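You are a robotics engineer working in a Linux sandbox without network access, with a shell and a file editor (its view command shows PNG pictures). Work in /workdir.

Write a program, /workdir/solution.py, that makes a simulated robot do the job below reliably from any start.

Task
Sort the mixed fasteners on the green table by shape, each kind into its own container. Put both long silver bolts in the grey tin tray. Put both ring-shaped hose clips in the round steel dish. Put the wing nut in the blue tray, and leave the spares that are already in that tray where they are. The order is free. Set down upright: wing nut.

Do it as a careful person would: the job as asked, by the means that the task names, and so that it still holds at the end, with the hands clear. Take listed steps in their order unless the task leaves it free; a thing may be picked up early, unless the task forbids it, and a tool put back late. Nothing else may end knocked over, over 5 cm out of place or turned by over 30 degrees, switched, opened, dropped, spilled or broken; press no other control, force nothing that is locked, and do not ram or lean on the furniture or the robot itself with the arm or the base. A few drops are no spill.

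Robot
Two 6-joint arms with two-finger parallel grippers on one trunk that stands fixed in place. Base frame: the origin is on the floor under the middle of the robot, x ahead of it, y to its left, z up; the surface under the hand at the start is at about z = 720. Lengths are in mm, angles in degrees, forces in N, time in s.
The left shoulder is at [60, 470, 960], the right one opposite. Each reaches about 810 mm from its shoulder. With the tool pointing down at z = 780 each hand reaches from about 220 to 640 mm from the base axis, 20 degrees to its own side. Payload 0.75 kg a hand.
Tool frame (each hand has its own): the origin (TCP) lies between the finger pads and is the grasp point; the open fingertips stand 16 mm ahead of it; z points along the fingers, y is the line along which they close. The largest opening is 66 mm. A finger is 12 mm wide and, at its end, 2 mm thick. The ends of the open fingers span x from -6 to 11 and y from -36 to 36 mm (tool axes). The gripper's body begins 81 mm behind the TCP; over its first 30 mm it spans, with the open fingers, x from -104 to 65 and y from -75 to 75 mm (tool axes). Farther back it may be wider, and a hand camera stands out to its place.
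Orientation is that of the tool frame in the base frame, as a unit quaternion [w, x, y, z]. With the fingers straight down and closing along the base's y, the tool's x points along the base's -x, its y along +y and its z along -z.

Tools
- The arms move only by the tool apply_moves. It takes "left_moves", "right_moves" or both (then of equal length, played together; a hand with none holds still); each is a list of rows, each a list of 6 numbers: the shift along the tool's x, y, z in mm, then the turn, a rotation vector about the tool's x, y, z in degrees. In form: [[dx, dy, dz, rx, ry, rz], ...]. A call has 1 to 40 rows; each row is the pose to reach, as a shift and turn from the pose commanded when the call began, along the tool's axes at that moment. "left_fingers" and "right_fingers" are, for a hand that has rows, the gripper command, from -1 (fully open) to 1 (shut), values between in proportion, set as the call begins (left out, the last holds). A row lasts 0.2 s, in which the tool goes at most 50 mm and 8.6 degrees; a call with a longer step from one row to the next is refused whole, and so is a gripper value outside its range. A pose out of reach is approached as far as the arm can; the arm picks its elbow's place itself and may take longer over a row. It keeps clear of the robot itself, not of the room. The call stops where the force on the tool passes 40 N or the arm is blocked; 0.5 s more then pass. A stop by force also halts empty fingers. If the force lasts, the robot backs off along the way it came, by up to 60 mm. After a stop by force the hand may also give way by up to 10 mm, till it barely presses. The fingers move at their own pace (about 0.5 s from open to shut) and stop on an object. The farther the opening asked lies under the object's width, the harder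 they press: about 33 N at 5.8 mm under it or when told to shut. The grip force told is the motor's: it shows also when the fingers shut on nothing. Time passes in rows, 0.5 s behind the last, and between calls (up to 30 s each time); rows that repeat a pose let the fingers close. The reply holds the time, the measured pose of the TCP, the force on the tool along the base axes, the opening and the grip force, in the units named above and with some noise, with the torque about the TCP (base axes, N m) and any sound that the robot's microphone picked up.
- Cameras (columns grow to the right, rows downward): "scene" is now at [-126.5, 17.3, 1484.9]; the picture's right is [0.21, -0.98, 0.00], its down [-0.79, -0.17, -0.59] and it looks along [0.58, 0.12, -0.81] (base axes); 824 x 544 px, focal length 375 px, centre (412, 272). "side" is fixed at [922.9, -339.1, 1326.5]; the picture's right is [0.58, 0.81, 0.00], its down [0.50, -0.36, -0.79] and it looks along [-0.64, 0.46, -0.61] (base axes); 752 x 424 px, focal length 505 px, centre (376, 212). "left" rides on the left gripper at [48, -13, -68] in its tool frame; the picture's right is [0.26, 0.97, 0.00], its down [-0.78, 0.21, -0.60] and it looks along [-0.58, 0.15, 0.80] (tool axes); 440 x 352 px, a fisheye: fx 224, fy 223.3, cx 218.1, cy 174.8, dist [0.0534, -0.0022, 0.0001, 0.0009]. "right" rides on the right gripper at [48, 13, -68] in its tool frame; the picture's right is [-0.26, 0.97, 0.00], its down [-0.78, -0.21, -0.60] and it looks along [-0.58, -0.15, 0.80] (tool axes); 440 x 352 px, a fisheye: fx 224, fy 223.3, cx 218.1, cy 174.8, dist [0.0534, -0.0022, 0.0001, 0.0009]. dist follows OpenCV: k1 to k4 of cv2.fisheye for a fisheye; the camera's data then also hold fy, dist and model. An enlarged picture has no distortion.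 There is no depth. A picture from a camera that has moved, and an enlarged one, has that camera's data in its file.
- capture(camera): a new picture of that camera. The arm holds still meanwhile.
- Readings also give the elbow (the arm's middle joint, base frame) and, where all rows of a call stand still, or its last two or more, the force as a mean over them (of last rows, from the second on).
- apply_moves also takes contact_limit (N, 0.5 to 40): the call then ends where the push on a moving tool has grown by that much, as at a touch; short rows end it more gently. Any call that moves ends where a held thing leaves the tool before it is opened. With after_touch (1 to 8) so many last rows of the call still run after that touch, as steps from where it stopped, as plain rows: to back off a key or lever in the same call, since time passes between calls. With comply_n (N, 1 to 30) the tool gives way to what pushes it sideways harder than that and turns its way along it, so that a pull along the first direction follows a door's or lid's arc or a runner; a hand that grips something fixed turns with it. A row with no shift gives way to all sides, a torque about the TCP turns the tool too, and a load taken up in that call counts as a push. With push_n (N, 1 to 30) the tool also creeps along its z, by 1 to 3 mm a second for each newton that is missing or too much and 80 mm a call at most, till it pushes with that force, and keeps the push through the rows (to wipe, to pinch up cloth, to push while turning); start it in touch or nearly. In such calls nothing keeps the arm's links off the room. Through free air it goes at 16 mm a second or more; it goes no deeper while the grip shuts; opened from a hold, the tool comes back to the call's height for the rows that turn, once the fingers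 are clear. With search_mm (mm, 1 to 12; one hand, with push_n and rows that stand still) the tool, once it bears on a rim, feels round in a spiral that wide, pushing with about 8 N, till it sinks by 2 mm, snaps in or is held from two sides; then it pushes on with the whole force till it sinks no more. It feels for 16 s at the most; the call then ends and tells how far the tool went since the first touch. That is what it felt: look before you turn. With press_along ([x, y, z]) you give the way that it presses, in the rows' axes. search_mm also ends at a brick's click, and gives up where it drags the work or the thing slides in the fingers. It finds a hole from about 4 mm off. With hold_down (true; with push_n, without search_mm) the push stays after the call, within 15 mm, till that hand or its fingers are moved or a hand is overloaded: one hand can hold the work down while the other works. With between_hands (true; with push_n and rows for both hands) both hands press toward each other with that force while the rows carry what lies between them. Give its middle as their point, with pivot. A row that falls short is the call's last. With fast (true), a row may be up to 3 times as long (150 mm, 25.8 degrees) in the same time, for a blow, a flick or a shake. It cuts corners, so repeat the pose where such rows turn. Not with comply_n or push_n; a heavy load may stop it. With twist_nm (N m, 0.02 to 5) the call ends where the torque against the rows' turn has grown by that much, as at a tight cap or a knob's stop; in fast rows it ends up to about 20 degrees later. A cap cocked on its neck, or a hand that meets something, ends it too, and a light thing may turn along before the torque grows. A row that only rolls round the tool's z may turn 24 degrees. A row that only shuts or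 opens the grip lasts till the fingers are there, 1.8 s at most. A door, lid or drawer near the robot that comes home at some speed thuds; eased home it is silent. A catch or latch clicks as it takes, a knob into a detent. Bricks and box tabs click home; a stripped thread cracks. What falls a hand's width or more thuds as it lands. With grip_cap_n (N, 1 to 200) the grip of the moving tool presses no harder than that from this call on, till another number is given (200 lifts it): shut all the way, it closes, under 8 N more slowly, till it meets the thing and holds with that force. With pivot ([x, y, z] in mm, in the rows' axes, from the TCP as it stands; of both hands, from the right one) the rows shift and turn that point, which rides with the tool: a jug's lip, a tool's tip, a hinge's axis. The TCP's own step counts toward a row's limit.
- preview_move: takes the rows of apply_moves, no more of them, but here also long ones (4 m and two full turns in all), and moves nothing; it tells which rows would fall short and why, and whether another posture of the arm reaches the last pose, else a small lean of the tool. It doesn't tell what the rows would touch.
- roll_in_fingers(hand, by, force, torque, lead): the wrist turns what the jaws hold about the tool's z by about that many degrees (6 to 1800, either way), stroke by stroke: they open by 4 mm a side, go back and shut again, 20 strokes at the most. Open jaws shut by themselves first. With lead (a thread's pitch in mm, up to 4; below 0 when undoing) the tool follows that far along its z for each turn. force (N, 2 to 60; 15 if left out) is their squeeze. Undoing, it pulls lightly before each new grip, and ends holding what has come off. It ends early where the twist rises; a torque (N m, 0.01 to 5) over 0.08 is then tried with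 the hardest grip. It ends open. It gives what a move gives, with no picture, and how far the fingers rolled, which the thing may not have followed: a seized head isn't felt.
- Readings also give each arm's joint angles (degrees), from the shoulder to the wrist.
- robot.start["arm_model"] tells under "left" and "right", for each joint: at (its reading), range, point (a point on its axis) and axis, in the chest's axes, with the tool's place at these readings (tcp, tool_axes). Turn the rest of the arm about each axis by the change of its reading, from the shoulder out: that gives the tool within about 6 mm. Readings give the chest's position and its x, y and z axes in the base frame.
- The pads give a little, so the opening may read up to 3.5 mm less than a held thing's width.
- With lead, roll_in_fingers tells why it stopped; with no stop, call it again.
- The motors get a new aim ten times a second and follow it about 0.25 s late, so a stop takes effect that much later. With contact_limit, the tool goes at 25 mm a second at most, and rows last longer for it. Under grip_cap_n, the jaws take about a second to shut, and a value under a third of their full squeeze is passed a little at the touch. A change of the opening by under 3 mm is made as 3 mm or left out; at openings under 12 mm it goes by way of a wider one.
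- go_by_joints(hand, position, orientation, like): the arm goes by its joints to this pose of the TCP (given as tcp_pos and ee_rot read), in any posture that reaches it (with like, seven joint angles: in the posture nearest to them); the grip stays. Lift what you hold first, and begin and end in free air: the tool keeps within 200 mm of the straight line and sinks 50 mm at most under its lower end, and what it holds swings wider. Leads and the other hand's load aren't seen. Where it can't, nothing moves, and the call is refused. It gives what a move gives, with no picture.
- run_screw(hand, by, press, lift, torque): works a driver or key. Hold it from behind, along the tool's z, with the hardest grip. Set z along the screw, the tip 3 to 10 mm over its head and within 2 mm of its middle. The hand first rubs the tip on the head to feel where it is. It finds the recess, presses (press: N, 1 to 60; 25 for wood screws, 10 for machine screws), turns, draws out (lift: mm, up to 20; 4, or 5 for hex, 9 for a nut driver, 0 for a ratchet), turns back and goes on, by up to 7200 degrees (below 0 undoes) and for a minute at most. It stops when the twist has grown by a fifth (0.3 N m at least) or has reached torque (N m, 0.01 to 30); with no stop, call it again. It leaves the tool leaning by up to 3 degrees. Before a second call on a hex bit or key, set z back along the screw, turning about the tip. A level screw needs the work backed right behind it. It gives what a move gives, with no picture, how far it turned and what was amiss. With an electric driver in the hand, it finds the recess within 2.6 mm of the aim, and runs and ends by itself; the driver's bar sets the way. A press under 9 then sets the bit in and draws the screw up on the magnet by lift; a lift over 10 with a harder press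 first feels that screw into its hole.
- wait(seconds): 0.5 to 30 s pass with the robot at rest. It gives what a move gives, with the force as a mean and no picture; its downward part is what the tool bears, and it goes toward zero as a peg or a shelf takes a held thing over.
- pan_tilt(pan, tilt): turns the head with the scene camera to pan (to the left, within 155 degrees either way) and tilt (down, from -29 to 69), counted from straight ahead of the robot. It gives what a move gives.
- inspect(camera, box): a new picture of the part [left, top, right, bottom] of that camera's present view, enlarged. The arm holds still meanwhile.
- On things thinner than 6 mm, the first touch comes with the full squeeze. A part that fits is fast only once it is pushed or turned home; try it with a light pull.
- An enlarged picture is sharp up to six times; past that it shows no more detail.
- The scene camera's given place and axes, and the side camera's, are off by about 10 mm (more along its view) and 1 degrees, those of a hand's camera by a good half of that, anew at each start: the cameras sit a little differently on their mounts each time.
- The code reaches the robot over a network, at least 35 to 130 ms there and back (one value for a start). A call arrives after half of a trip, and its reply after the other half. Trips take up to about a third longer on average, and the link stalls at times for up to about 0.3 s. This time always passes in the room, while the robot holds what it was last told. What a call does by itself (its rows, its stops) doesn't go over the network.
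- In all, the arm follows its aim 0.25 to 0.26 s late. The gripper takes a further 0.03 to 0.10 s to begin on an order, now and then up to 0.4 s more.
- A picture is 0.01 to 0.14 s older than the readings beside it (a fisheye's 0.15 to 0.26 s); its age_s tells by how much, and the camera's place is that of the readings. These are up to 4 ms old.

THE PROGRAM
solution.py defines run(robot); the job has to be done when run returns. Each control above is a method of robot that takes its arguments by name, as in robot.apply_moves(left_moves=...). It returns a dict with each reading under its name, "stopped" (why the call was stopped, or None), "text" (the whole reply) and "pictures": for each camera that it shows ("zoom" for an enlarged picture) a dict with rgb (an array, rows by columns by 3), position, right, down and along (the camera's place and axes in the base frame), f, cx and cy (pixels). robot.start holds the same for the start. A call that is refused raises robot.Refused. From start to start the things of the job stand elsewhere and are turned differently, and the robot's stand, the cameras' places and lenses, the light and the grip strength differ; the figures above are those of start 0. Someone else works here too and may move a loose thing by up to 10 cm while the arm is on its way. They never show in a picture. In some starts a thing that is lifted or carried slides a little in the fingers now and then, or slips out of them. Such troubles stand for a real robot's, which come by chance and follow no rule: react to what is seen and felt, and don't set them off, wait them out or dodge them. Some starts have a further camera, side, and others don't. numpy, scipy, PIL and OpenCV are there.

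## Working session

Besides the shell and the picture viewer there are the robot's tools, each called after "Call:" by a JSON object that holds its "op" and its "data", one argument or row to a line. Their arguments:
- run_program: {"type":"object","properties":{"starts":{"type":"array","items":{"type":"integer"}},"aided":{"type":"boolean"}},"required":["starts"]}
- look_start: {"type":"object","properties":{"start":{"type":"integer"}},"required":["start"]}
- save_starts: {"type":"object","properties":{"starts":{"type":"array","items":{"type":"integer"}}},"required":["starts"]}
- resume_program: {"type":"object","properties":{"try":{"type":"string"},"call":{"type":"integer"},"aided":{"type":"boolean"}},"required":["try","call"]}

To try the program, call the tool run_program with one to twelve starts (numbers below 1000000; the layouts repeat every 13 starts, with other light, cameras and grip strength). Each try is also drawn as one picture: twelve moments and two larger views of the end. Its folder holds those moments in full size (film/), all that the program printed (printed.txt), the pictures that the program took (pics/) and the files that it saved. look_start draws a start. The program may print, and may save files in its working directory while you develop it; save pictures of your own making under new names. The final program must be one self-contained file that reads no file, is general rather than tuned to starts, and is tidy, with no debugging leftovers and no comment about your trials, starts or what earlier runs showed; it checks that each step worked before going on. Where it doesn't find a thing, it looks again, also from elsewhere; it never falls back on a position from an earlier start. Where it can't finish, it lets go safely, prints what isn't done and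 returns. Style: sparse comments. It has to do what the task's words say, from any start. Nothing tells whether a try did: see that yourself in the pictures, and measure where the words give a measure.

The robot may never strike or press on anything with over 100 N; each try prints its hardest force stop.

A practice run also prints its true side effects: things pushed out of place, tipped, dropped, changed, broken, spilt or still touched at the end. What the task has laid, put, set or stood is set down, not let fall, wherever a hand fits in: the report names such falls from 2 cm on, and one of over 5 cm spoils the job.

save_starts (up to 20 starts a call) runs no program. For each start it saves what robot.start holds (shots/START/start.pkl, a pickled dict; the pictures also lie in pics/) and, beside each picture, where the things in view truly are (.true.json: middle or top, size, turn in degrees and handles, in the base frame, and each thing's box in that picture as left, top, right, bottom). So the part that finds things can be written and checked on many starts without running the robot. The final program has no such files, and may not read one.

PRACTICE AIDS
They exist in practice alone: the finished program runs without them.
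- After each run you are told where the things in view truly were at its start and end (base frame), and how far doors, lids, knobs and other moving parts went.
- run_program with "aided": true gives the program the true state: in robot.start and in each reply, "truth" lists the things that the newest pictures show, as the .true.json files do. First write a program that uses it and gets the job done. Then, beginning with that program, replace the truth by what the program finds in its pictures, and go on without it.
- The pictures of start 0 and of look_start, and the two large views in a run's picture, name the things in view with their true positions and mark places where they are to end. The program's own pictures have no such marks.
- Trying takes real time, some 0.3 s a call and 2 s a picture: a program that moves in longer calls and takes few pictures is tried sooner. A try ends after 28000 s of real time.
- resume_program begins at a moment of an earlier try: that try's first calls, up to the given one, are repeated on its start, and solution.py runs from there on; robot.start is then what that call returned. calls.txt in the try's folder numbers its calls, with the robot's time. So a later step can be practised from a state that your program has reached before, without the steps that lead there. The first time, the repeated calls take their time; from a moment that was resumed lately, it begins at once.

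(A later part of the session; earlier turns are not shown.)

```bash
cd /workdir && cat src/c_things.py
```

```text
# ---------------------------------------------------------------- things

@dataclass
class Thing:
    kind: str
    at: np.ndarray  # the middle of its underside
    yaw: float
    score: float = 1.0

    @property
    def T(self):
        return pose(turn(2, self.yaw), self.at)

    def local(self, points):
        return (points - self.at) @ turn(2, self.yaw)

    def to_own(self, part):
        return replace(part, at=self.local(part.at), yaw=part.yaw - self.yaw)

    def from_own(self, part):
        return replace(part, at=carry(self.T, part.at[None])[0], yaw=part.yaw + self.yaw)


# length, width and height of the rim; the dish is round
CONTAINERS = {"tin tray": (130, 90, 22), "steel dish": (150, 150, 42), "blue tray": (170, 120, 22)}
FLOOR_Z = {"tin tray": 2.0, "steel dish": 14.0, "blue tray": 2.0}
WALL = {"tin tray": 1.5, "steel dish": 13.0, "blue tray": 3.0}  # from the rim's outer edge to the floor's
HOME = {"bolt": "tin tray", "hose clip": "steel dish", "wing nut": "blue tray"}
COUNT = {"bolt": 2, "hose clip": 2, "wing nut": 1}


def depth_inside(container, points):
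    """How far inside the container's rim the points lie, seen from above."""
    length, width, _ = CONTAINERS[container.kind]
    x, y = np.moveaxis(np.abs(container.local(points)[..., :2]), -1, 0)
    if container.kind == "steel dish":
        return length / 2 - np.hypot(x, y)
    return np.minimum(length / 2 - x, width / 2 - y)


def vacated(view, container, margin):
    """How much bare table shows where the container is thought to stand."""
    points = carry(container.T, lattice(*[np.arange(-84, 85, 4.0)] * 2, [CONTAINERS[container.kind][2]]))
    bare = view.table & (view.green > 0.6) & (view.light > 0.55) & ~view.hidden
    return view.sample(bare, points[depth_inside(container, points) > margin]).mean()


def rim_outline(kind):
    """Points on the rim's outer edge, and their outward directions."""
    length, width, height = CONTAINERS[kind]
    if kind == "steel dish":
        normals = heading(np.arange(0, 360, 4.0))
        return normals * length / 2 + height * UP, normals
    points, normals = [], []
    for angle, out, along in ((0, length, width), (90, width, length), (180, length, width), (270, width, length)):
        for s in np.arange(4 - along / 2, along / 2 - 3, 4.0):
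            points.append(heading(angle) * out / 2 + heading(angle + 90) * s + height * UP)
            normals.append(heading(angle))
    return np.array(points), np.array(normals)


def fit_rim(view, container, scaled=False):
    """The container fitted to the edges near its rim, and its size against the expected one."""
    outline, normals = rim_outline(container.kind)
    outside = blur(np.clip(view.green, -0.2, 0.8), 0.8)
    if container.kind == "blue tray":
        outside = blur(-3 * np.clip(view.blue, 0, 0.3), 0.8)
        facing = ((container.local(view.eye) - outline) * normals).sum(1) > 0
        outline[facing, 2] = 0
    x = np.array([*container.at[:2], container.yaw, 1.0])

    def placed(x):
        return carry(pose(turn(2, x[2]), np.r_[x[:2], 0]), outline * [x[3], x[3], 1])

    for span in (9, 4, 2.5):
        steps = np.arange(-span - 0.75, span + 0.8, 0.25)
        points, across = placed(x), normals @ turn(2, x[2]).T
        line = points[:, None] + across[:, None] * steps[:, None]
        profile = view.sample(outside, line)
        rise = profile[:, 6:] - profile[:, :-6]
        visible = view.sample(view.hidden, line, 1).max(1) < 0.5
        edges = points + across * steps[3:-3][rise.argmax(1), None]
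        sharp = visible & (rise.max(1) > 0.1)
        if sharp.sum() < 12:
            return replace(container, score=0.0), 1.0
        start = x.copy()

        def misfit(x):
            gap = ((placed(x) - edges) * across).sum(1)
            return np.r_[gap[sharp], (x[:3] - start[:3]) * 0.05, (x[3] - 1) * (1 if scaled else 1e4)]

        fit = least_squares(misfit, x, loss="cauchy", f_scale=span / 6, x_scale=[1, 1, 1, 0.01])
        x = fit.x
    score = (np.abs(fit.fun[:-4]) < 1.2).sum() / max(visible.sum(), 40)
    return Thing(container.kind, np.r_[x[:2], 0], x[2], score), x[3]


def find_container(view, kind, scaled=False):
    length, width, height = CONTAINERS[kind]
    res = 3.0
    grid = plane(MAP_LOW, MAP_SIZE, res, height)
    if kind == "blue tray":
        area = np.minimum(view.sample(view.blue > 0.15, grid), view.sample(view.blue > 0.15, grid - height * UP))
    else:
        area = view.sample((np.abs(view.green + 0.3) < 0.66) & (np.abs(view.blue) < 0.2) & (view.light > 0.25), grid)
    patch = plane((-120, -120), (243, 243), res, 0)
    best = None
    for yaw in [0] if kind == "steel dish" else range(0, 180, 5):
        depth = depth_inside(Thing(kind, np.zeros(3), yaw), patch)
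        inner, border, band = depth > 0, (depth > 0) & (depth < 9), (depth < 0) & (depth > -9)
        kernel = 0.5 * inner / inner.sum() + 0.5 * border / border.sum() - band / band.sum()
        fit = cv2.filter2D(area, -1, kernel.astype(np.float32), borderType=cv2.BORDER_CONSTANT)
        cell = np.unravel_index(fit.argmax(), fit.shape)
        if best is None or fit[cell] > best.score:
            best = Thing(kind, np.r_[grid[cell][:2], 0], yaw, fit[cell])
    container, scale = fit_rim(view, best, scaled)
    return (container, scale) if best.score > 0.4 and container.score > 0.3 else (None, 1.0)


@dataclass
class Shape:
    """How a part looks, and the room that it takes."""
    discs: np.ndarray  # upright cylinders; rows of x, y, radius, height
    ridges: np.ndarray = None  # bright lines; rows of point, direction, distance to either side, weight
    anchor: tuple = None  # a place amid bright metal
    sure: float = 1.0  # the ridge score from which on a match counts
    period: float = 360
    contrast: float = 0.3


def ridge(points, direction, gap, weight=1):
    return np.c_[points, np.broadcast_to(direction, points.shape), np.tile((gap, weight), (len(points), 1))]


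def ring(radius, z, angles, gap):
    angles = np.asarray(angles, float)
    return ridge(heading(angles) * radius + z * UP, heading(angles + 90), gap)


def lying_wing(side, along, across):
    """Points along and across one wing of a nut that lies on its side, counted from the wing's tip."""
    return ((0, 15.7, 3.2) + lattice(along, across) @ [(0.72, 0.64, -0.27), (-0.66, 0.75, 0)]) * (1, side, 1)


SHAPES = {
    "bolt": Shape(
        np.array([(-24, 0, 10, 18), (24, 0, 10, 18), *[(x, 0, 6, 14) for x in range(-12, 13, 6)]]),
        np.vstack([ridge(lattice(np.linspace(-19, 19, 7), [-2.2, 2.2], [9.5]), (1, 0, 0), 9.5),
                   ridge(lattice([-25.5, 25.5], [-2.2, 0, 2.2], [12]), (1, 0, 0), 15),
                   ridge(lattice([-38, -34, 34, 38], [0], [10.5]), (1, 0, 0), 8, weight=-1.5)]),
        anchor=(0, 0, 9.5), sure=0.76, period=180, contrast=0.35),
    "hose clip": Shape(
        np.array([(0, 0, 21.5, 12), (24, -8, 7, 12), (24, 0, 6, 12), (24, 8, 7, 12)]),
        np.vstack([ring(20.6, 11, np.arange(35, 330, 14.5), 2.0),
                   ridge(lattice([24.8], [-6, -3, 0, 3, 6], [11]), (0, 1, 0), 7)]),
        anchor=(24.8, 0, 11), sure=0.55, contrast=0.18),
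    "wing nut": Shape(
        np.array([(0, 0, 8, 12), (-14, 0, 5, 19), (14, 0, 5, 19)]),
        np.vstack([ring(5.2, 10, [45, 75, 105, 135, -45, -75, -105, -135], 3.8),
                   ridge(np.linspace((9.5, 0, 14), (17, 0, 18), 4), (0.88, 0, 0.47), 3.2),
                   ridge(np.linspace((-9.5, 0, 14), (-17, 0, 18), 4), (-0.88, 0, 0.47), 3.2)]),
        anchor=(0, 0, 10), sure=0.72, period=180),
    "fallen nut": Shape(
        np.array([(-12, 0, 8, 15), (-3, -13, 7, 8), (-3, 13, 7, 8)]),
        np.vstack([ridge(lying_wing(side, along, [-1.2, 1.2]), (0.72, 0.64 * side, -0.27), 6.2, weight)
                   for side in (1, -1) for along, weight in (([-11, -8, -5, -2, 1], 1), ([6], -1.5))]),
        anchor=(-3.5, 12.6, 4.5), sure=0.81, contrast=0.2),
    "stray part": Shape(np.array([(0, 0, 27, 44)])),
}


def view_into(view, container, others=()):
    """The view prepared for finding parts in a container. On metal, only fine detail tells them."""
    if container.kind == "blue tray":
        return view
    outline, normals = rim_outline(container.kind)
    floor = (outline - WALL[container.kind] * normals) * (1, 1, 0) + FLOOR_Z[container.kind] * UP
    opening, outer, inner = (view.cover(carry(container.T, points)) for points in (
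        outline - 3.5 * normals, floor + 2.5 * normals, floor - 2.5 * normals))
    used = opening & (inner | ~outer) & ~view.hidden
    for part in others:
        used &= ~view.cover(hull_of(part, 2))
    fine = np.abs(view.log[..., 1] - blur(view.log[..., 1], 1.5))
    view = copy(view)
    view.shine = 1.2 * blur(np.tanh(np.maximum(fine - 0.01, 0) / 0.02) * used, 2) / (blur(used, 2) + 0.2)
    view.light, view.metal_floor = np.ones_like(fine), True
    return view


def shape_in(view, kind):
    shape = SHAPES[kind]
    if view.metal_floor:
        return replace(shape, ridges=shape.ridges + 5 * np.eye(8)[6], sure=shape.sure - 0.11)
    return shape


def ridge_score(view, shape, places, yaws, bright):
    """How well the shape shows at each of the places (n, 3) with each of the yaws."""
    R = turn(2, yaws).astype(np.float32)
    ridges = shape.ridges.astype(np.float32)
    offsets, along = (np.swapaxes(R @ ridges[:, k:k + 3].T, 1, 2) for k in (0, 3))
    across = np.cross(along, (places.mean(0) - view.eye).astype(np.float32))
    across *= ridges[:, 6:7] / (np.linalg.norm(across, axis=-1, keepdims=True) + 1e-6)
    points = places.astype(np.float32)[:, None, None] + offsets
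    sides = np.maximum(view.sample(view.shine, points + across, 9), view.sample(view.shine, points - across, 9))
    rise = (view.sample(bright, points) - sides) / shape.contrast
    weight = ridges[:, 7]
    return np.tanh(1.5 * np.maximum(rise, np.where(weight > 0, -0.15, 0))) @ weight / (weight > 0).sum()


def refine_part(view, part):
    """The part fitted to the picture. A score above 0 is a sure match."""
    shape = shape_in(view, part.kind)
    at, yaw = part.at, part.yaw
    for step in (1, 1, 0.5, 0.25):
        places = at + lattice(*[np.arange(-2, 3) * step] * 2, [0])
        yaws = yaw + np.arange(-2, 3) * step * 3
        score = ridge_score(view, shape, places, yaws, view.shine)
        weight = np.exp((score - score.max()) / 0.01)
        at, yaw = np.average(places, 0, weight.sum(1)), np.average(yaws, 0, weight.sum(0))
    part = Thing(part.kind, at, wrap(yaw), float(score.max()) - shape.sure)
    body = carry(part.T, shape.ridges[shape.ridges[:, 7] > 0, :3])
    if view.metal_floor:
        flaws = [0.8 - view.sample(view.shine, body).mean()]
    else:
        green, blue = (np.median(view.sample(colour, body)) for colour in (view.green, view.blue))
        flaws = [abs(green + 0.4) - 1.1, 3 * (blue - 0.22), 0.75 - bare_around(view, part)]
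        if part.kind == "bolt":
            flaws += shank_flaws(view, part)
        if part.kind == "fallen nut":
            beside = carry(part.T, np.vstack([lying_wing(side, [-6, -3, 0, 3], [-6.5, 6.5]) for side in (1, -1)]))
            flaws += [2 * (0.95 - view.sample(view.ground | view.hidden, beside).mean())]
    part.score -= float(np.maximum(flaws, 0).sum())
    return part


def hull_of(part, margin=0.0):
    """Points round the part's bottom (first half) and top."""
    rim = heading(np.arange(0, 360, 30.0))
    return carry(part.T, np.vstack([(x, y, z * height) + rim * (radius + margin)
                                    for z in (0, 1) for x, y, radius, height in SHAPES[part.kind].discs]))


def bare_around(view, part):
    """The share of the part's surroundings that is bare ground."""
    around = hull_of(part, 8)
    hidden = view.sample(view.hidden, around, 1).reshape(2, -1).max(0) > 0.5
    bare = view.sample(view.ground if part.at[2] > 0 else view.table, around).reshape(2, -1).max(0)
    return float(bare[~hidden].mean()) if not hidden.all() else 0.0


def shank_flaws(view, bolt):
    """A bolt's shank is evenly bright; a spark plug is black and white, and a tool's handle is dark."""
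    points = carry(bolt.T, lattice(np.arange(-17.5, 18), np.arange(-3, 3.5), [9.5])).reshape(6, -1, 3)
    seen = view.sample(view.hidden, points, 1).max(1) < 0.5
    light = view.sample(view.light, points, 1).mean(1)[seen]
    return [2 * (np.log(light).std() - 0.1), 1.5 * (0.95 - light.mean())] if seen.any() else [1.0]


def find_parts(view, kind, low, size, z=0.0, most=8):
    """The best matches for a kind of part that lies at height z within a rectangle."""
    shape = shape_in(view, kind)
    res = 2.0
    grid = plane(low, size, res / 2, z + shape.anchor[2])
    shine = blur(view.sample(view.shine, grid), 0.8)
    metal = cv2.morphologyEx(shine, cv2.MORPH_TOPHAT, disc(11)) * (view.sample(view.light, grid) > 0.6)
    metal = cv2.dilate(metal, disc(5 if kind == "wing nut" else 1))[::2, ::2]
    anchors = grid[::2, ::2][metal > 0.25]
    if not len(anchors):
        return []
    pixels = view.f[0] / np.linalg.norm(anchors.mean(0) - view.eye)
    bright = cv2.dilate(view.shine, disc(max(1.0 * pixels, 1)))
    yaws = np.arange(0, shape.period, 8.0)
    about_anchor = replace(shape, ridges=shape.ridges - np.r_[shape.anchor, np.zeros(5)])
    tiles = (anchors[:, :2] // 50) @ [100, 1]
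    found = []
    for tile in np.unique(tiles):
        places = anchors[tiles == tile]
        score = ridge_score(view, about_anchor, places, yaws, bright)
        found += [(row.max(), place, yaws[row.argmax()]) for row, place in zip(score, places)]
    parts, tried = [], []
    for score, place, yaw in sorted(found, key=lambda f: -f[0]):
        if len(tried) == 3 * most or score < 0.35:
            break
        if all(np.linalg.norm(place - other) > 5 for other in tried):
            tried.append(place)
            parts.append(refine_part(view, Thing(kind, place - turn(2, yaw) @ shape.anchor, yaw)))
    return distinct(parts)[:most]


def find_inside(view, kind, container, others=()):
    """The sure matches for a kind of part in a container, apart from the other parts there."""
    parts = find_parts(view_into(view, container, others), kind, container.at[:2] - 100, (200, 200),
                       FLOOR_Z[container.kind], most=4)
    return [part for part in parts if part.score > 0 and depth_inside(container, part.at) > 5]


def find_stray(top, first, containers, parts, near):
    """Something in an odd pose that has turned up on the table since the first survey; or None."""
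    new = (blur(np.abs(top.log - first.log).max(2), 1) > 0.12) & ~top.table
    for points in [carry(box.T, rim_outline(box.kind)[0]) for box in containers] + [hull_of(part, 3) for part in parts]:
        new &= ~top.cover(points, 4)
    res = 2.0
    grid = plane(near[:2] - 130, (260, 260), res, 20)
    new = (top.sample(new, grid) > 0.5) & np.all([depth_inside(box, grid) < 0 for box in containers], 0)
    area = cv2.filter2D(new.astype(np.float32), -1, disc(26 / res).astype(np.float32)) * res ** 2
    if area.max() < 60:
        return None
    new &= np.linalg.norm(grid - grid[np.unravel_index(area.argmax(), area.shape)], axis=-1) < 28
    return Thing("stray part", grid[new].mean(0) * (1, 1, 0), 0.0)


def in_full_view(view, part):
    return view.sample(view.hidden, hull_of(part, 4), 1).mean() < 0.03


def distance(part, other):
    return np.linalg.norm((part.at - other.at)[:2])


def same(part, other):
    along, across, _ = np.abs(part.local(other.at))
    in_line = part.kind == "bolt" and along < 52 and across < 9 and abs(wrap(part.yaw - other.yaw, 180)) < 25
    return in_line or distance(part, other) < 22


def distinct(parts):
    kept = []
    for part in sorted(parts, key=lambda p: -p.score):
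        if not any(same(other, part) for other in kept):
            kept.append(part)
    return kept
```

```bash
cd /workdir && cat src/d_arm.py
```

```text
# ---------------------------------------------------------------- arms
# A station is (x, y, z, az, tilt, side): where the point GRIP is, and how the tool is turned.

UPPER_ARM, FOREARM, HAND = 305.9, 300.0, 200.0
ELBOW_OFFSET, WRIST_RADIUS = 11.3, 70.0
GRIP = np.array([3.0, 0.0, 11.0])
FULL_OPENING = 66.0
# how far each joint rests from its command after it has fallen (first row) or risen
USUAL_LAG = np.array([[0.13, 2.5, 0.75, 0.12, 0.2, 0.15], [-0.13, 0.33, -0.05, -0.12, -0.27, -0.15]])
JOINT_SLACK = np.array([0.1, 0.15, 0.2, 0.4, 0.3, 0.5])


def tool_pose(station):
    """Fingers down and closing across the heading az; tilt swings them ahead, side to the left."""
    az, tilt, side = np.moveaxis(station[..., 3:], -1, 0)
    R = turn(2, az) @ turn(0, side) @ turn(1, 180 - tilt)
    return pose(R, station[..., :3] - R @ GRIP)


def raised(station, height):
    return station + np.r_[0, 0, height, 0, 0, 0]


def level(station, z):
    return np.r_[station[:2], z, station[3:]]


def between(stations, pace=35):
    path = []
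    for a, b in zip(stations, stations[1:]):
        steps = max(np.linalg.norm((b - a)[:3]) / pace, np.linalg.norm((b - a)[3:]) / 7)
        path += list(np.linspace(a, b, int(steps) + 2)[1:])


def arm_angles(shoulder, T):
    """Swing, lean, bend and the three wrist angles for tool poses; NaN out of reach."""
    x, y, z = np.moveaxis(T[..., :3, 3] - HAND * T[..., :3, 2] - shoulder, -1, 0)
    cosine = (x * x + y * y + z * z - UPPER_ARM ** 2 - FOREARM ** 2) / (2 * UPPER_ARM * FOREARM)
    bend = np.arccos(np.where(np.abs(cosine) < 1, cosine, np.nan))
    lean = np.arctan2(np.hypot(x, y), z) - np.arctan2(FOREARM * np.sin(bend), UPPER_ARM + FOREARM * np.cos(bend))
    swing, lean, bend = np.degrees([np.arctan2(y, x), lean, bend])
    W = turn(1, -lean - bend) @ turn(2, -swing) @ T[..., :3, :3]
    wrist = np.degrees([np.arctan2(W[..., 1, 2], W[..., 0, 2]), np.arccos(np.clip(W[..., 2, 2], -1, 1)),
                        np.arctan2(W[..., 2, 1], -W[..., 2, 0])])
    return np.stack([swing, lean, bend, *wrist], -1)


def arm_pose(shoulder, q):
    upper = turn(2, q[0]) @ turn(1, q[1])
    fore = upper @ turn(1, q[2])
    R = fore @ turn(2, q[3]) @ turn(1, q[4]) @ turn(2, q[5])
    return pose(R, shoulder + UPPER_ARM * upper[:, 2] + FOREARM * fore[:, 2] + HAND * R[:, 2])


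def finger_points(opening, side, depths=(16, 8, 0, -9, -19, -31, -45, -62)):
    """Points on one finger's hull in the tool frame."""
    points = []
    for z in depths:
        half, thickness = 5.5 + 0.24 * (16 - z), min(2 + 0.4 * (16 - z), 24)
        points += [(GRIP[0] + u * half, side * (opening / 2 + v * thickness), z) for u in (-1, 1) for v in (0, 1)]
    return np.array(points)


def gripper_points(opening, sign):
    rail = lattice([-30, 30], np.linspace(-75, 75, 9), [-81])
    camera = np.vstack([lattice([42, 60], [-24 * sign, -3 * sign], [-66]), lattice([65], [-26 * sign, 0], [-81])])
    back = lattice([-104, -80, -55], [-24, 0, 24], [-92])
    return np.vstack([finger_points(opening, 1), finger_points(opening, -1), rail, camera, back])


def finger_outline(opening, sign):
    """Points on the fingers' edges as the hand camera sees them, and the edges' directions."""
    points, directions = [], []
    for side, lower_x in ((sign, -7.3), (-sign, -4.2)):
        corners = np.array([(13.3, 12.2, -10), (8.1, 1.1, 16), (8.1, 0, 16), (-1.8, 0, 16), (lower_x, 0, -10)])
        corners = (corners + (0, opening / 2, 0)) * (1, side, 1)
        for a, b in corners[[(0, 1), (2, 3), (3, 4)], :]:
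            points.append(a + (b - a) * np.linspace(0.12, 0.88, 12)[:, None])
            directions.append(np.tile((a - b) * side, (12, 1)))
    return np.vstack(points), np.vstack(directions)


def measure_mount(view, given, sign):
    """The hand camera's pose in the tool frame, from where it sees the open fingers; or None."""
    points, directions = finger_outline(FULL_OPENING, sign)
    view = View(view.rgb, given, view.f, view.centre + 0.5, view.dist, view.paint)
    light, change = np.minimum(view.light, 0.7), np.zeros(6)

    def outward(T):
        normals = np.cross(directions, points - T[:3, 3])
        return normals / np.linalg.norm(normals, axis=1, keepdims=True)

    for span in (12, 8, 4, 2, 1.2):
        steps = np.arange(-span, span + 0.01, 0.1)
        line = points[:, None] + outward(view.T)[:, None] * steps[:, None]
        profile = view.sample(light, line, np.nan)
        rise = np.nan_to_num(profile[:, 8:] - profile[:, :-8])
        rays = (line[np.arange(len(line)), rise.argmax(1) + 4] - view.eye) @ view.T[:3, :3]

        def misfit(change):
            T = nudged(given, change)
            gaps = (rays @ T[:3, :3].T * outward(T)).sum(1)
            return np.r_[np.where(rise.max(1) > 0.06, gaps, span), change * [0.05, 0.05, 0.03, 2, 2, 2]]

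        fit = least_squares(misfit, change, loss="cauchy", f_scale=span / 5)
        change, view.T = fit.x, nudged(given, fit.x)
    return view.T if np.mean(np.abs(fit.fun[:-6]) < 0.45) > 0.75 else None


class Arm:
    """One arm and its camera. `fix` leads from the pose that is read to the true pose in the map."""

    def __init__(self, robot, side):
        self.robot, self.side = robot, side
        self.sign = 1 if side == "left" else -1
        self.shoulder = np.add(robot.start["chest position"], (60, 470 * self.sign, -TABLE_Z))
        self.home = np.array([300, 430 * self.sign, 290, -10 * self.sign, 0, 0.0])
        self.fix = np.zeros(6)
        self.rising = np.ones(6, int)
        self.note(robot.start)
        self.lens = View.of({"pictures": {side: robot.start["pictures"][side]}})
        self.given_mount = self.mount = np.linalg.inv(self.read) @ self.lens.T
        self.paint = None
        self.command = self.station = self.grip = None

    def note(self, reply):
        w, x, y, z = reply[f"{self.side}_ee_rot"]
        self.read = pose(Rotation.from_quat([x, y, z, w]).as_matrix(), reply[f"{self.side}_tcp_pos"] - TABLE_Z * UP)
        self.opening = reply[f"{self.side}_width"]

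    @property
    def T(self):
        return nudged(self.read, self.fix)

    @property
    def grip_point(self):
        return carry(self.T, GRIP[None])[0]

    def to_read(self, stations):
        return nudged(tool_pose(stations), -self.fix)

    def angles(self, stations):
        return arm_angles(self.shoulder, self.to_read(stations))

    def radial(self, points):
        """The heading from the shoulder to the points."""
        d = points[..., :2] - self.shoulder[:2]
        return np.degrees(np.arctan2(d[..., 1], d[..., 0]))

    def jump(self, station):
        """Go by the joints; afterwards the commanded pose is known exactly."""
        T, q = self.to_read(station), self.angles(station)
        self.rising = (q > arm_angles(self.shoulder, self.read)).astype(int)
        x, y, z, w = Rotation.from_matrix(T[:3, :3]).as_quat()
        like = [-self.sign * q[0], q[1] - ELBOW_OFFSET, 0, q[2] + ELBOW_OFFSET, -self.sign * q[3], q[4], -self.sign * q[5]]
        try:
            reply = self.robot.go_by_joints(hand=self.side, position=(T[:3, 3] + TABLE_Z * UP).tolist(),
                                            orientation=[w, x, y, z], like=[float(a) for a in like])
        except self.robot.Refused:
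            raise Trouble(f"the {self.side} arm cannot go there")
        self.note(reply)
        self.command, self.station = T, station
        self.check(reply)

    def check(self, reply):
        if reply["stopped"] or "as far as the arm can" in reply["text"]:
            self.command = None
            raise Trouble(f"the {self.side} arm did not get there: {(reply['stopped'] or 'out of reach').split(';')[0]}")

    def send(self, rows, opening=None):
        order = {f"{self.side}_moves": np.asarray(rows, float).tolist()}
        if opening is not None:
            order[f"{self.side}_fingers"] = float(np.clip(1 - 2 * opening / FULL_OPENING, -1, 1))
        reply = self.robot.apply_moves(**order)
        self.note(reply)
        return reply

    def follow(self, commands, opening=None):
        rows, back = [np.zeros(6)], np.linalg.inv(self.command)
        for command in commands:
            row = difference(back @ command, np.eye(4))
            steps = max(np.linalg.norm((row - rows[-1])[:3]) / 48, np.linalg.norm((row - rows[-1])[3:]) / 8.3)
            rows += list(np.linspace(rows[-1], row, int(steps) + 2)[1:])
        self.command = commands[-1]
        self.check(self.send(rows[1:] + rows[-1:], opening))

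    def reach(self, q):
        return np.linalg.norm(arm_pose(np.zeros(3), q)[:2, 3])

    def lag(self, rising, q):
        """How far each joint usually rests from its command; the shoulder's lag grows with the reach."""
        lag = USUAL_LAG[rising, range(6)]
        lag[1] *= 0.4 + self.reach(q) / 830
        return lag

    def go(self, *stations, pace=35, opening=None):
        """Straight lines through the stations, each joint's command leading it by its friction."""
        path = between([np.r_[self.grip_point, self.station[3:]], *stations], pace)
        wanted = self.angles(path)
        if np.isnan(wanted).any():
            raise Trouble("the way is out of reach")
        for first in range(0, len(path), 18):
            q, commands = arm_angles(self.shoulder, self.read), []
            extra = np.clip(q - arm_angles(self.shoulder, self.command) - self.lag(self.rising, q), -0.4, 0.4)
            for want in wanted[first:first + 18]:
                moving = np.abs(want - q) > JOINT_SLACK
                rising = np.where(moving, want > q, self.rising)
                extra = np.where(rising == self.rising, np.nan_to_num(extra), 0)
                self.rising, q = rising, np.where(moving, want, q)
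                commands.append(arm_pose(self.shoulder, want - self.lag(rising, want) - extra))
            self.follow(commands, opening)
            self.station = path[first:first + 18][-1]

    def touch_down(self, most, expected=0.0):
        """Sink till the hand is held up, then lift it just clear. Returns the height of the touch.

        Only the shoulder presses, which keeps the hand from sliding and dragging a tray along.
        """
        start, least = self.read, 0.0
        q = arm_angles(self.shoulder, start)
        lag = q - arm_angles(self.shoulder, self.command)
        lowering = self.lag(np.ones(6, int), q)[1]
        lag[1] = lag[1] if lag[1] < lowering + 0.5 else lowering

        def lowered(depth):
            return arm_angles(self.shoulder, nudged(start, np.r_[-depth * UP, 0, 0, 0])) - lag

        for depth in np.arange(2, most, 2):
            q = lowered(min(depth, start[2, 3] - self.read[2, 3] + 2))
            q[1] = lowered(depth)[1]
            if np.isnan(q).any():
                break
            before = self.read[2, 3]
            self.follow([arm_pose(self.shoulder, q)])
            short = depth - (start[2, 3] - self.read[2, 3])
            least = min(least, short)
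            if before - self.read[2, 3] < 0.7 and short > least + (2.5 if self.grip_point[2] < expected + 4 else 6):
                touch = self.grip_point[2]
                self.unload(q)
                return touch
        self.rising[1], self.station = 1, np.r_[self.grip_point, self.station[3:]]
        return np.inf

    def unload(self, command):
        """Raise the shoulder's command through its friction till the hand begins to rise."""
        q, z = arm_angles(self.shoulder, self.read), self.read[2, 3]
        self.rising[1] = 0
        lifting = q[1] - self.lag(self.rising, q)[1]
        for lean in np.arange(lifting + 1.2, lifting - 1, -np.degrees(1.5 / self.reach(q))):
            self.follow([arm_pose(self.shoulder, np.r_[command[0], lean, command[2:]])])
            if self.read[2, 3] > z + 0.6:
                break
        self.station = np.r_[self.grip_point, self.station[3:]]

    def fingers(self, opening):
        self.follow([self.command] * 2, opening)

    def holds(self):
        return self.grip is not None and abs(self.opening - self.grip.width) < 1.5 + 0.06 * self.grip.width

    def let_go(self):
        grip, self.grip = self.grip, None
        self.fingers(max(grip.release, min(self.opening + 10, FULL_OPENING)))

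    def regain(self, height):
        """After a stop: straight up to that height, and make the commanded pose known again."""
        rise = max(height - self.grip_point[2], 10) + 20
        self.send(np.linspace(0, 1, int(rise / 15) + 2)[1:, None] * np.r_[rise * self.T[2, :3], 0, 0, 0])
        az, side, pitch = Rotation.from_matrix(self.T[:3, :3] @ turn(1, 180)).as_euler("ZXY", degrees=True)
        radial = self.radial(self.grip_point)
        self.jump(np.r_[self.grip_point, radial + wrap(az - radial), -pitch, side])

    def picture(self, target=None, half=120):
        """A hand picture, enlarged round the target if there is one."""
        if target is None:
            reply = self.robot.capture(camera=self.side)
        else:
            self.lens.T = self.T @ self.mount
            middle = np.clip(self.lens.project(target), half, np.subtract(self.lens.rgb.shape[1::-1], half))
            reply = self.robot.inspect(camera=self.side, box=[int(v) for v in (*(middle - half), *(middle + half))])
        view = View.of(reply, self.paint)
        self.read = view.read = view.T @ np.linalg.inv(self.given_mount)
        view.T = self.T @ self.mount
        view.hide(carry(self.T, finger_points(self.opening, side)) for side in (1, -1))
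        return view

    def settle(self, view):
        """Take the view's measured pose as the truth."""
        self.fix = difference(view.T @ np.linalg.inv(self.mount), view.read)
```

```bash
cd /workdir && cat src/e_plan.py
```

```text
# ---------------------------------------------------------------- planning

CELL, LEVEL = 2.0, 4.0
CLUTTER_HEIGHT, SPARES_HEIGHT = 52, 24
HOVER_Z = 62.0
HIGH_Z = 130.0
SLAB_X, SLAB_Z = 182.0, (58.0, 114.0)  # the robot's own front, which overhangs the table
TILTS = (0, 10, 18, 24, 29, 34, 39, -10, -20)
YAWS = np.arange(0, 360, 10.0)
RELAY_COST = 45.0


def hull_of_container(container):
    rim = carry(container.T, rim_outline(container.kind)[0])
    return np.vstack([rim, rim * (1, 1, 0)])


def carved(view, solid, grid, limit):
    """The greatest height that something can have over each grid point, given its outline."""
    heights, standing = np.zeros(grid.shape[:2], np.float32), True
    solid = cv2.morphologyEx(solid.astype(np.uint8), cv2.MORPH_OPEN, disc(2)).astype(np.float32)
    for z in np.arange(0, limit, LEVEL):
        standing = standing & (view.sample(solid, grid + np.float32(z * UP)) > 0.5)
        heights += LEVEL * standing
    return heights


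class Room:
    """The free room over the table, without the part that is about to be moved."""

    def __init__(self, top, containers, parts):
        grid = plane(MAP_LOW, MAP_SIZE, CELL, 0)
        known = np.zeros_like(top.hidden)
        for part in parts:
            known |= top.cover(hull_of(part, 3))
        solid = ~top.table & ~known
        for container in containers.values():
            solid &= ~top.cover(hull_of_container(container), 5)
        robot = np.cumsum(top.table, 0) < 10
        self.heights = carved(top, solid & ~robot, grid, CLUTTER_HEIGHT)
        self.flat = np.zeros_like(self.heights, bool)
        for container in containers.values():
            depth, rim = depth_inside(container, grid), CONTAINERS[container.kind][2]
            if container.kind == "steel dish":
                inside = np.clip(1 - depth / WALL[container.kind], 0, 1) * rim
            else:
                inside = np.where(depth < 3, rim, 0)
            if container.kind == "blue tray":
                red = top.washers & ~known
                spares = (np.abs(top.blue - 0.34) > 0.15) & ~red & ~known
                inside = np.maximum(inside, carved(top, spares, grid + FLOOR_Z[container.kind] * UP, SPARES_HEIGHT))
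                self.flat = (top.sample(red, grid + FLOOR_Z[container.kind] * UP) > 0.5) & (depth > 0)
            self.heights = np.where(depth > -1.5, inside, self.heights).astype(np.float32)
        self.off_flat = cv2.distanceTransform(np.uint8(~self.flat), cv2.DIST_L2, 5) * CELL
        self.grid, self.field, self.nearby = grid, None, None

    def with_parts(self, parts):
        """A copy that holds these parts as well, ready for clearance()."""
        room = copy(self)
        room.heights = self.heights.copy()
        for part in parts:
            local = part.local(self.grid)
            for x, y, radius, height in SHAPES[part.kind].discs:
                under = np.hypot(local[..., 0] - x, local[..., 1] - y) < radius
                room.heights[under] = np.maximum(room.heights[under], part.at[2] + height)
        room.nearby = cv2.dilate(room.heights, disc(46 / CELL))
        tops = np.arange(LEVEL, CLUTTER_HEIGHT + 1, LEVEL)
        aside = [cv2.distanceTransform(np.uint8(room.heights <= top - LEVEL + 0.1), cv2.DIST_L2, 5) for top in tops]
        room.field = np.dstack([np.min([np.hypot(np.minimum(d, 50) * CELL, np.float32(max(z - top, 0)))
                                        for d, top in zip(aside, tops)], 0) for z in np.arange(0, 90, LEVEL)])
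        return room

    def carrying_heights(self, start, end, least):
        """At even steps of the way, the height at which a part clears everything that is still to come."""
        needed = np.maximum(self.nearby[self.cells(np.linspace(start[:3], end[:3], 60))[:2]] + 12, least)
        return np.array([needed[max(k - 6, 0):].max() for k in range(0, 61, 6)])

    def cells(self, points):
        index = np.rint((points - np.r_[MAP_LOW, 0]) / (CELL, CELL, LEVEL)).astype(int)
        return tuple(np.moveaxis(np.clip(index, 0, np.subtract(self.field.shape, 1)), -1, 0))

    def clearance(self, points):
        return self.field[self.cells(points)]


@dataclass
class Grip:
    """A way to hold a part, in the part's frame."""
    az: float
    width: float
    opening: float
    release: float
    shift: float = 0.0  # along the part's x
    askew: tuple = (0,)  # errors of heading that the closing fingers put right
    sides: tuple = (0,)
    cost: float = 0.0
    height: float = 1.8  # of the fingertips over the part's ground
    flush: bool = False  # the fingertips rest on the ground as they close

    def station(self, at, yaw, tilt, side=0.0):
        """The station at which the fingertips hold the part just above its ground."""
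        tips = np.vstack([finger_points(self.width, s, [16]) for s in (1, -1)])
        height = self.height - carry(tool_pose(np.r_[0, 0, 0, 0, tilt, side]), tips)[:, 2].min()
        az = np.asarray(yaw + self.az, float)
        return np.concatenate([at + heading(yaw) * self.shift + height * UP,
                               np.stack([az, az * 0 + tilt, az * 0 + side], -1)], -1)


SIDES = (0, 12, -12, 22, -22, 30, -30)
GRIPS = {
    "bolt": [Grip(az, 8.5, 27, 20, askew=(0, 12, -12), sides=SIDES) for az in (0, 180)],
    "hose clip": [Grip(az + off, 40, 62, 52, cost=abs(off) / 8) for az in (0, 180) for off in (0, 15, -15, 30, -30)]
    + [Grip(az, 47, 66, 59, shift=3.5, cost=8) for az in (90, 270)],
    "wing nut": [Grip(az, 11.6, 31, 21, askew=(0, 12, -12, 24, -24), sides=SIDES[:5]) for az in (0, 180)],
    "fallen nut": [Grip(az, 36, 56, 50, shift=-2.5, flush=True) for az in (0, 180)]
    + [Grip(az, 10, 26, 21, shift=-12.5, askew=(0, 12, -12), sides=SIDES[:5], cost=10, height=3) for az in (90, 270)],
}
RIGHTED = Grip(90, 36, 56, 52, height=7)
SHUT = Grip(0, 0, 0, 0, height=4)
RIGHTING_TILTS, RIGHTED_TILT = (-40, -36, -32), 55


def penalty(margin, scale):
    """Rises as a margin shrinks; endless where there is none."""
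    return np.where(margin > 0, 40 * np.exp(-np.maximum(margin, 0) / scale), np.inf)


def posture_cost(arm, stations):
    _, lean, bend, wrist_roll, wrist_bend, tool_roll = np.moveaxis(arm.angles(stations), -1, 0)
    return (penalty(79.5 - lean, 1.5) + penalty(bend - 10, 4) + penalty(wrist_bend - 11, 4)
            + penalty(110 - np.abs(wrist_roll), 15) + penalty(150 - np.abs(tool_roll), 20) + np.nan_to_num(np.abs(tool_roll)) / 20)


def slab_cost(arm, stations, opening):
    points = carry(arm.to_read(stations), np.vstack([gripper_points(opening, arm.sign), -HAND * UP]))
    ahead, beyond = points[..., 0] - SLAB_X, np.maximum(SLAB_Z[0] - points[..., 2], points[..., 2] - SLAB_Z[1])
    wrist = np.hypot(np.maximum(ahead[..., -1], 0), np.maximum(beyond[..., -1], 0)) - WRIST_RADIUS
    return penalty(np.minimum(np.maximum(ahead, beyond).min(-1), wrist), 3)


def station_cost(arm, room, stations, opening):
    """What speaks against having the gripper at each of the stations (n, 6) and above them."""
    stations[:, 3] = arm.radial(stations) + wrap(stations[:, 3] - arm.radial(stations))
    cost = posture_cost(arm, stations)
    near = np.isfinite(cost) & (stations[:, 0] < 460)
    cost[near] += np.max([slab_cost(arm, raised(stations[near], z), opening) for z in (0, 20, 40, 60)], 0)
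    body = gripper_points(opening, arm.sign)
    spare = np.where(body[:, 2] < -60, 4, 0)
    for chunk in np.array_split(np.flatnonzero(np.isfinite(cost)), len(cost) // 4000 + 1):
        points = carry(tool_pose(stations[chunk]), body)
        cost[chunk] += penalty((room.clearance(points) - spare).min(1) - 1.5, 3.5)
    return cost + 0.2 * np.abs(stations[:, 4]) + 0.7 * np.abs(stations[:, 5])


def lying_cost(room, kind, places, yaws):
    """What speaks against laying a part at each of the places (n, 3), with the yaws (n)."""
    discs = SHAPES[kind].discs
    centres = carry(pose(turn(2, yaws), places), discs[:, :3] * (1, 1, 0) + 4 * UP)
    cost = penalty((room.clearance(centres) - discs[:, 2]).min(1) - 1.5, 4)
    if kind == "wing nut":
        cost += np.minimum(penalty(room.off_flat[room.cells(places)[:2]] - 7.5, 2.5), 90)
    return cost


@dataclass
class Plan:
    cost: float
    arm: Arm
    grip: Grip
    pick: np.ndarray
    put: np.ndarray
    spot: Thing = None  # where the part will lie
    lifts: np.ndarray = None


class Planner:
    """Chooses the arm, the grip and the place for one part."""

    def __init__(self, arms, room, part, home, leave_room, failures):
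        self.arms, self.room, self.part, self.home = arms, room, part, home
        self.leave_room, self.failures = leave_room, failures

    def cost(self, arm, stations, opening):
        cost = station_cost(arm, self.room, stations, opening)
        for failed_arm, station in self.failures:
            apart = np.linalg.norm((stations - station) / (14, 14, 14, 30, 12, 12), axis=1)
            cost += 15 * np.exp(-apart ** 2) * (arm is failed_arm)
        return cost

    def picks(self, arm, tilt):
        """The best station for each grip that works, as (cost, grip, station)."""
        part, found = self.part, []
        for grip in GRIPS[part.kind]:
            ways = lattice(grip.askew, grip.sides)
            stations = np.array([grip.station(part.at, part.yaw, tilt, side) + (0, 0, 0, askew, 0, 0)
                                 for askew, side in ways])
            cost = self.cost(arm, stations, grip.opening) + 0.35 * np.abs(ways[:, 0]) + grip.cost
            found.append((cost.min(), grip, stations[cost.argmin()]))
        return sorted((f for f in found if np.isfinite(f[0])), key=lambda f: f[0])

    def puts(self, arm, kind, grip, tilt, places, opening):
        """Costs and stations for laying a part at the places, one column a yaw."""
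        at, yaw = np.repeat(places, len(YAWS), 0), np.tile(YAWS, len(places))
        stations = grip.station(at, yaw, tilt)
        cost = lying_cost(self.room, kind, at, yaw)
        free = np.isfinite(cost)
        tried = stations[free]
        cost[free] += self.cost(arm, tried, opening)
        stations[free] = tried
        return cost.reshape(len(places), -1), stations.reshape(len(places), -1, 6)

    @cached_property
    def home_places(self):
        places = carry(self.home.T, lattice(*[np.arange(-78, 79, 3.0)] * 2, [FLOOR_Z[self.home.kind]]))
        return places[(depth_inside(self.home, places) > 12) & (self.room.clearance(places) > 8)]

    @cached_property
    def table_places(self):
        places = lattice(np.arange(290, 520, 20.0), np.arange(-200, 260, 20.0), [0])
        return places[self.room.clearance(places) > 40]

    def best(self, arm, pick, tilt, places, extra, righting=False):
        cost, grip, station = pick
        kind, held, least = ("wing nut", RIGHTED, CLUTTER_HEIGHT) if righting else (self.part.kind, grip, 30)
        costs, stations = self.puts(arm, kind, held, tilt, places, grip.release)
        costs = costs + extra + np.abs(stations[..., 3] - station[3]) / 40
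        for index in np.argsort(costs, None)[:30]:
            i, j = np.unravel_index(index, costs.shape)
            put, lifts = stations[i, j], self.room.carrying_heights(station, stations[i, j], least)
            if np.isfinite(costs[i, j]) and passable(arm, route(station, put, station[2] - self.part.at[2] + lifts)):
                return [Plan(cost + costs[i, j], arm, grip, station, put, Thing(kind, places[i], YAWS[j]), lifts)]
        return []

    def crowding(self, places):
        """What it costs that the part reaches into the half which is kept for its fellow."""
        discs = SHAPES[self.part.kind].discs
        centres = self.home.local(carry(pose(turn(2, YAWS), places[:, None]), discs[:, :3] * (1, 1, 0)))
        if self.home.kind == "steel dish":
            gap = (np.linalg.norm(centres[..., :2], axis=-1) - discs[:, 2]).min(-1)
        else:
            gap = (centres[..., 0] * np.sign(centres[..., 0].mean(-1, keepdims=True)) - discs[:, 2]).min(-1)
        return 1.2 * np.maximum(5 - gap, 0)

    def direct(self):
        plans, places = [], self.home_places
        extra = self.crowding(places) if self.leave_room else np.zeros(1)
        for tilt in TILTS:
            for arm in self.arms:
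                for pick in self.picks(arm, tilt)[:2]:
                    if len(places) and not any(plan.cost < pick[0] + extra.min() + 0.2 * abs(tilt) for plan in plans):
                        plans += self.best(arm, pick, tilt, places, extra)
        return plans

    def onward(self, places):
        """What the next move costs once the part lies at one of the places, one column a yaw."""
        kind, grip = self.part.kind, GRIPS[self.part.kind][0]
        onward = np.full((len(places), len(YAWS)), np.inf)
        for tilt in TILTS[:7]:
            for arm in self.arms:
                last = self.puts(arm, kind, grip, tilt, self.home_places, grip.release)[0].min()
                if last < onward.min():
                    onward = np.minimum(onward, last + self.puts(arm, kind, grip, tilt, places, grip.opening)[0])
        return np.minimum(onward, np.roll(onward, len(YAWS) // 2, 1))

    def relayed(self):
        """Plans that lay the part on the table where it can be taken well for its next move."""
        places = self.table_places
        if not len(places) or not len(self.home_places):
            return []
        onward = self.onward(places) + RELAY_COST + np.linalg.norm(places - self.part.at, axis=1)[:, None] / 50
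        firsts = [(pick, arm, tilt) for tilt in TILTS for arm in self.arms for pick in self.picks(arm, tilt)[:1]]
        firsts.sort(key=lambda first: first[0][0])
        return [plan for pick, arm, tilt in firsts[:5] for plan in self.best(arm, pick, tilt, places, onward)]

    def plans(self):
        plans = self.direct()
        if min((plan.cost for plan in plans), default=np.inf) > RELAY_COST + 20:
            plans += self.relayed()
        return sorted(plans, key=lambda plan: plan.cost)


class Righter(Planner):
    """Takes a fallen nut by its wing tips and turns it up onto its base, at a free place on the table."""

    def direct(self):
        plans, places = [], self.table_places
        extra = np.linalg.norm(places - (400, 100, 0), axis=1)[:, None] / 50
        for lean, tilt in enumerate(RIGHTING_TILTS):
            for arm in self.arms:
                for pick in self.picks(arm, tilt):
                    if pick[1] is GRIPS[self.part.kind][0] and len(places):
                        plans += self.best(arm, pick, RIGHTED_TILT, places, extra + 5 * lean ** 2, righting=True)
        return plans

    def onward(self, places):
        kind, grip = self.part.kind, GRIPS[self.part.kind][0]
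        return 15 + np.min([self.puts(arm, kind, grip, RIGHTING_TILTS[0], places, grip.opening)[0] for arm in self.arms], 0)


class Nudger(Planner):
    """Pushes a part that cannot be taken as it lies into the open, with the shut fingers."""

    def plans(self):
        part, plans = self.part, []
        way, aside, az = lattice(np.arange(0, 360, 15.0), [0, 5, -5, 10, -10], np.arange(0, 360, 30.0)).T
        along, middle = heading(way), part.at + heading(way + 90) * aside[:, None]
        behind = (along @ (hull_of(part) - part.at).T).min(1, keepdims=True) - 12
        goal = part.at + 40 * along
        extra = 1.5 * np.abs(aside) + 2 * penalty(self.room.clearance(goal) - 6, 12) + penalty(goal[:, 0] - 235, 20)
        for arm, tilt in product(self.arms, TILTS):
            line = np.array([SHUT.station(middle + along * s, az, tilt) for s in np.linspace(behind, 12, 4)])
            cost = extra + np.max([self.cost(arm, stations, 0) for stations in line], 0)
            start, end = line[[0, -1], cost.argmin()]
            if np.isfinite(cost.min()) and passable(arm, [start, end]):
                plans.append(Plan(cost.min(), arm, SHUT, start, end))
        return sorted(plans, key=lambda plan: plan.cost)


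def route(start, end, heights):
    stations = np.linspace(start, end, len(heights))
    stations[:, 2] = heights
    return stations


def passable(arm, stations):
    """Whether the arm gets down to the first station, along them and up from the last, clear of its limits."""
    path = between([level(stations[0], HIGH_Z), *stations, level(stations[-1], HIGH_Z)])
    return bool(np.isfinite(posture_cost(arm, path) + slab_cost(arm, path, 40)).all())


def viewpoint(arms, target):
    """An arm and a station from which its camera looks down on the target; or None twice."""
    options = []
    for arm in arms:
        az, tilt = lattice(arm.radial(target) + np.arange(-60, 61, 20), [0, 15, 30]).T
        at = target - heading(az) * (10 + 3.2 * tilt)[:, None] + HIGH_Z * UP
        stations = np.c_[at, az, tilt, 0 * tilt]
        cost = posture_cost(arm, stations) + slab_cost(arm, stations, FULL_OPENING) + 0.2 * tilt
        options.append((cost.min(), arm, stations[cost.argmin()]))
    cost, arm, station = min(options, key=lambda option: option[0])
    return (arm, station) if np.isfinite(cost) else (None, None)
```

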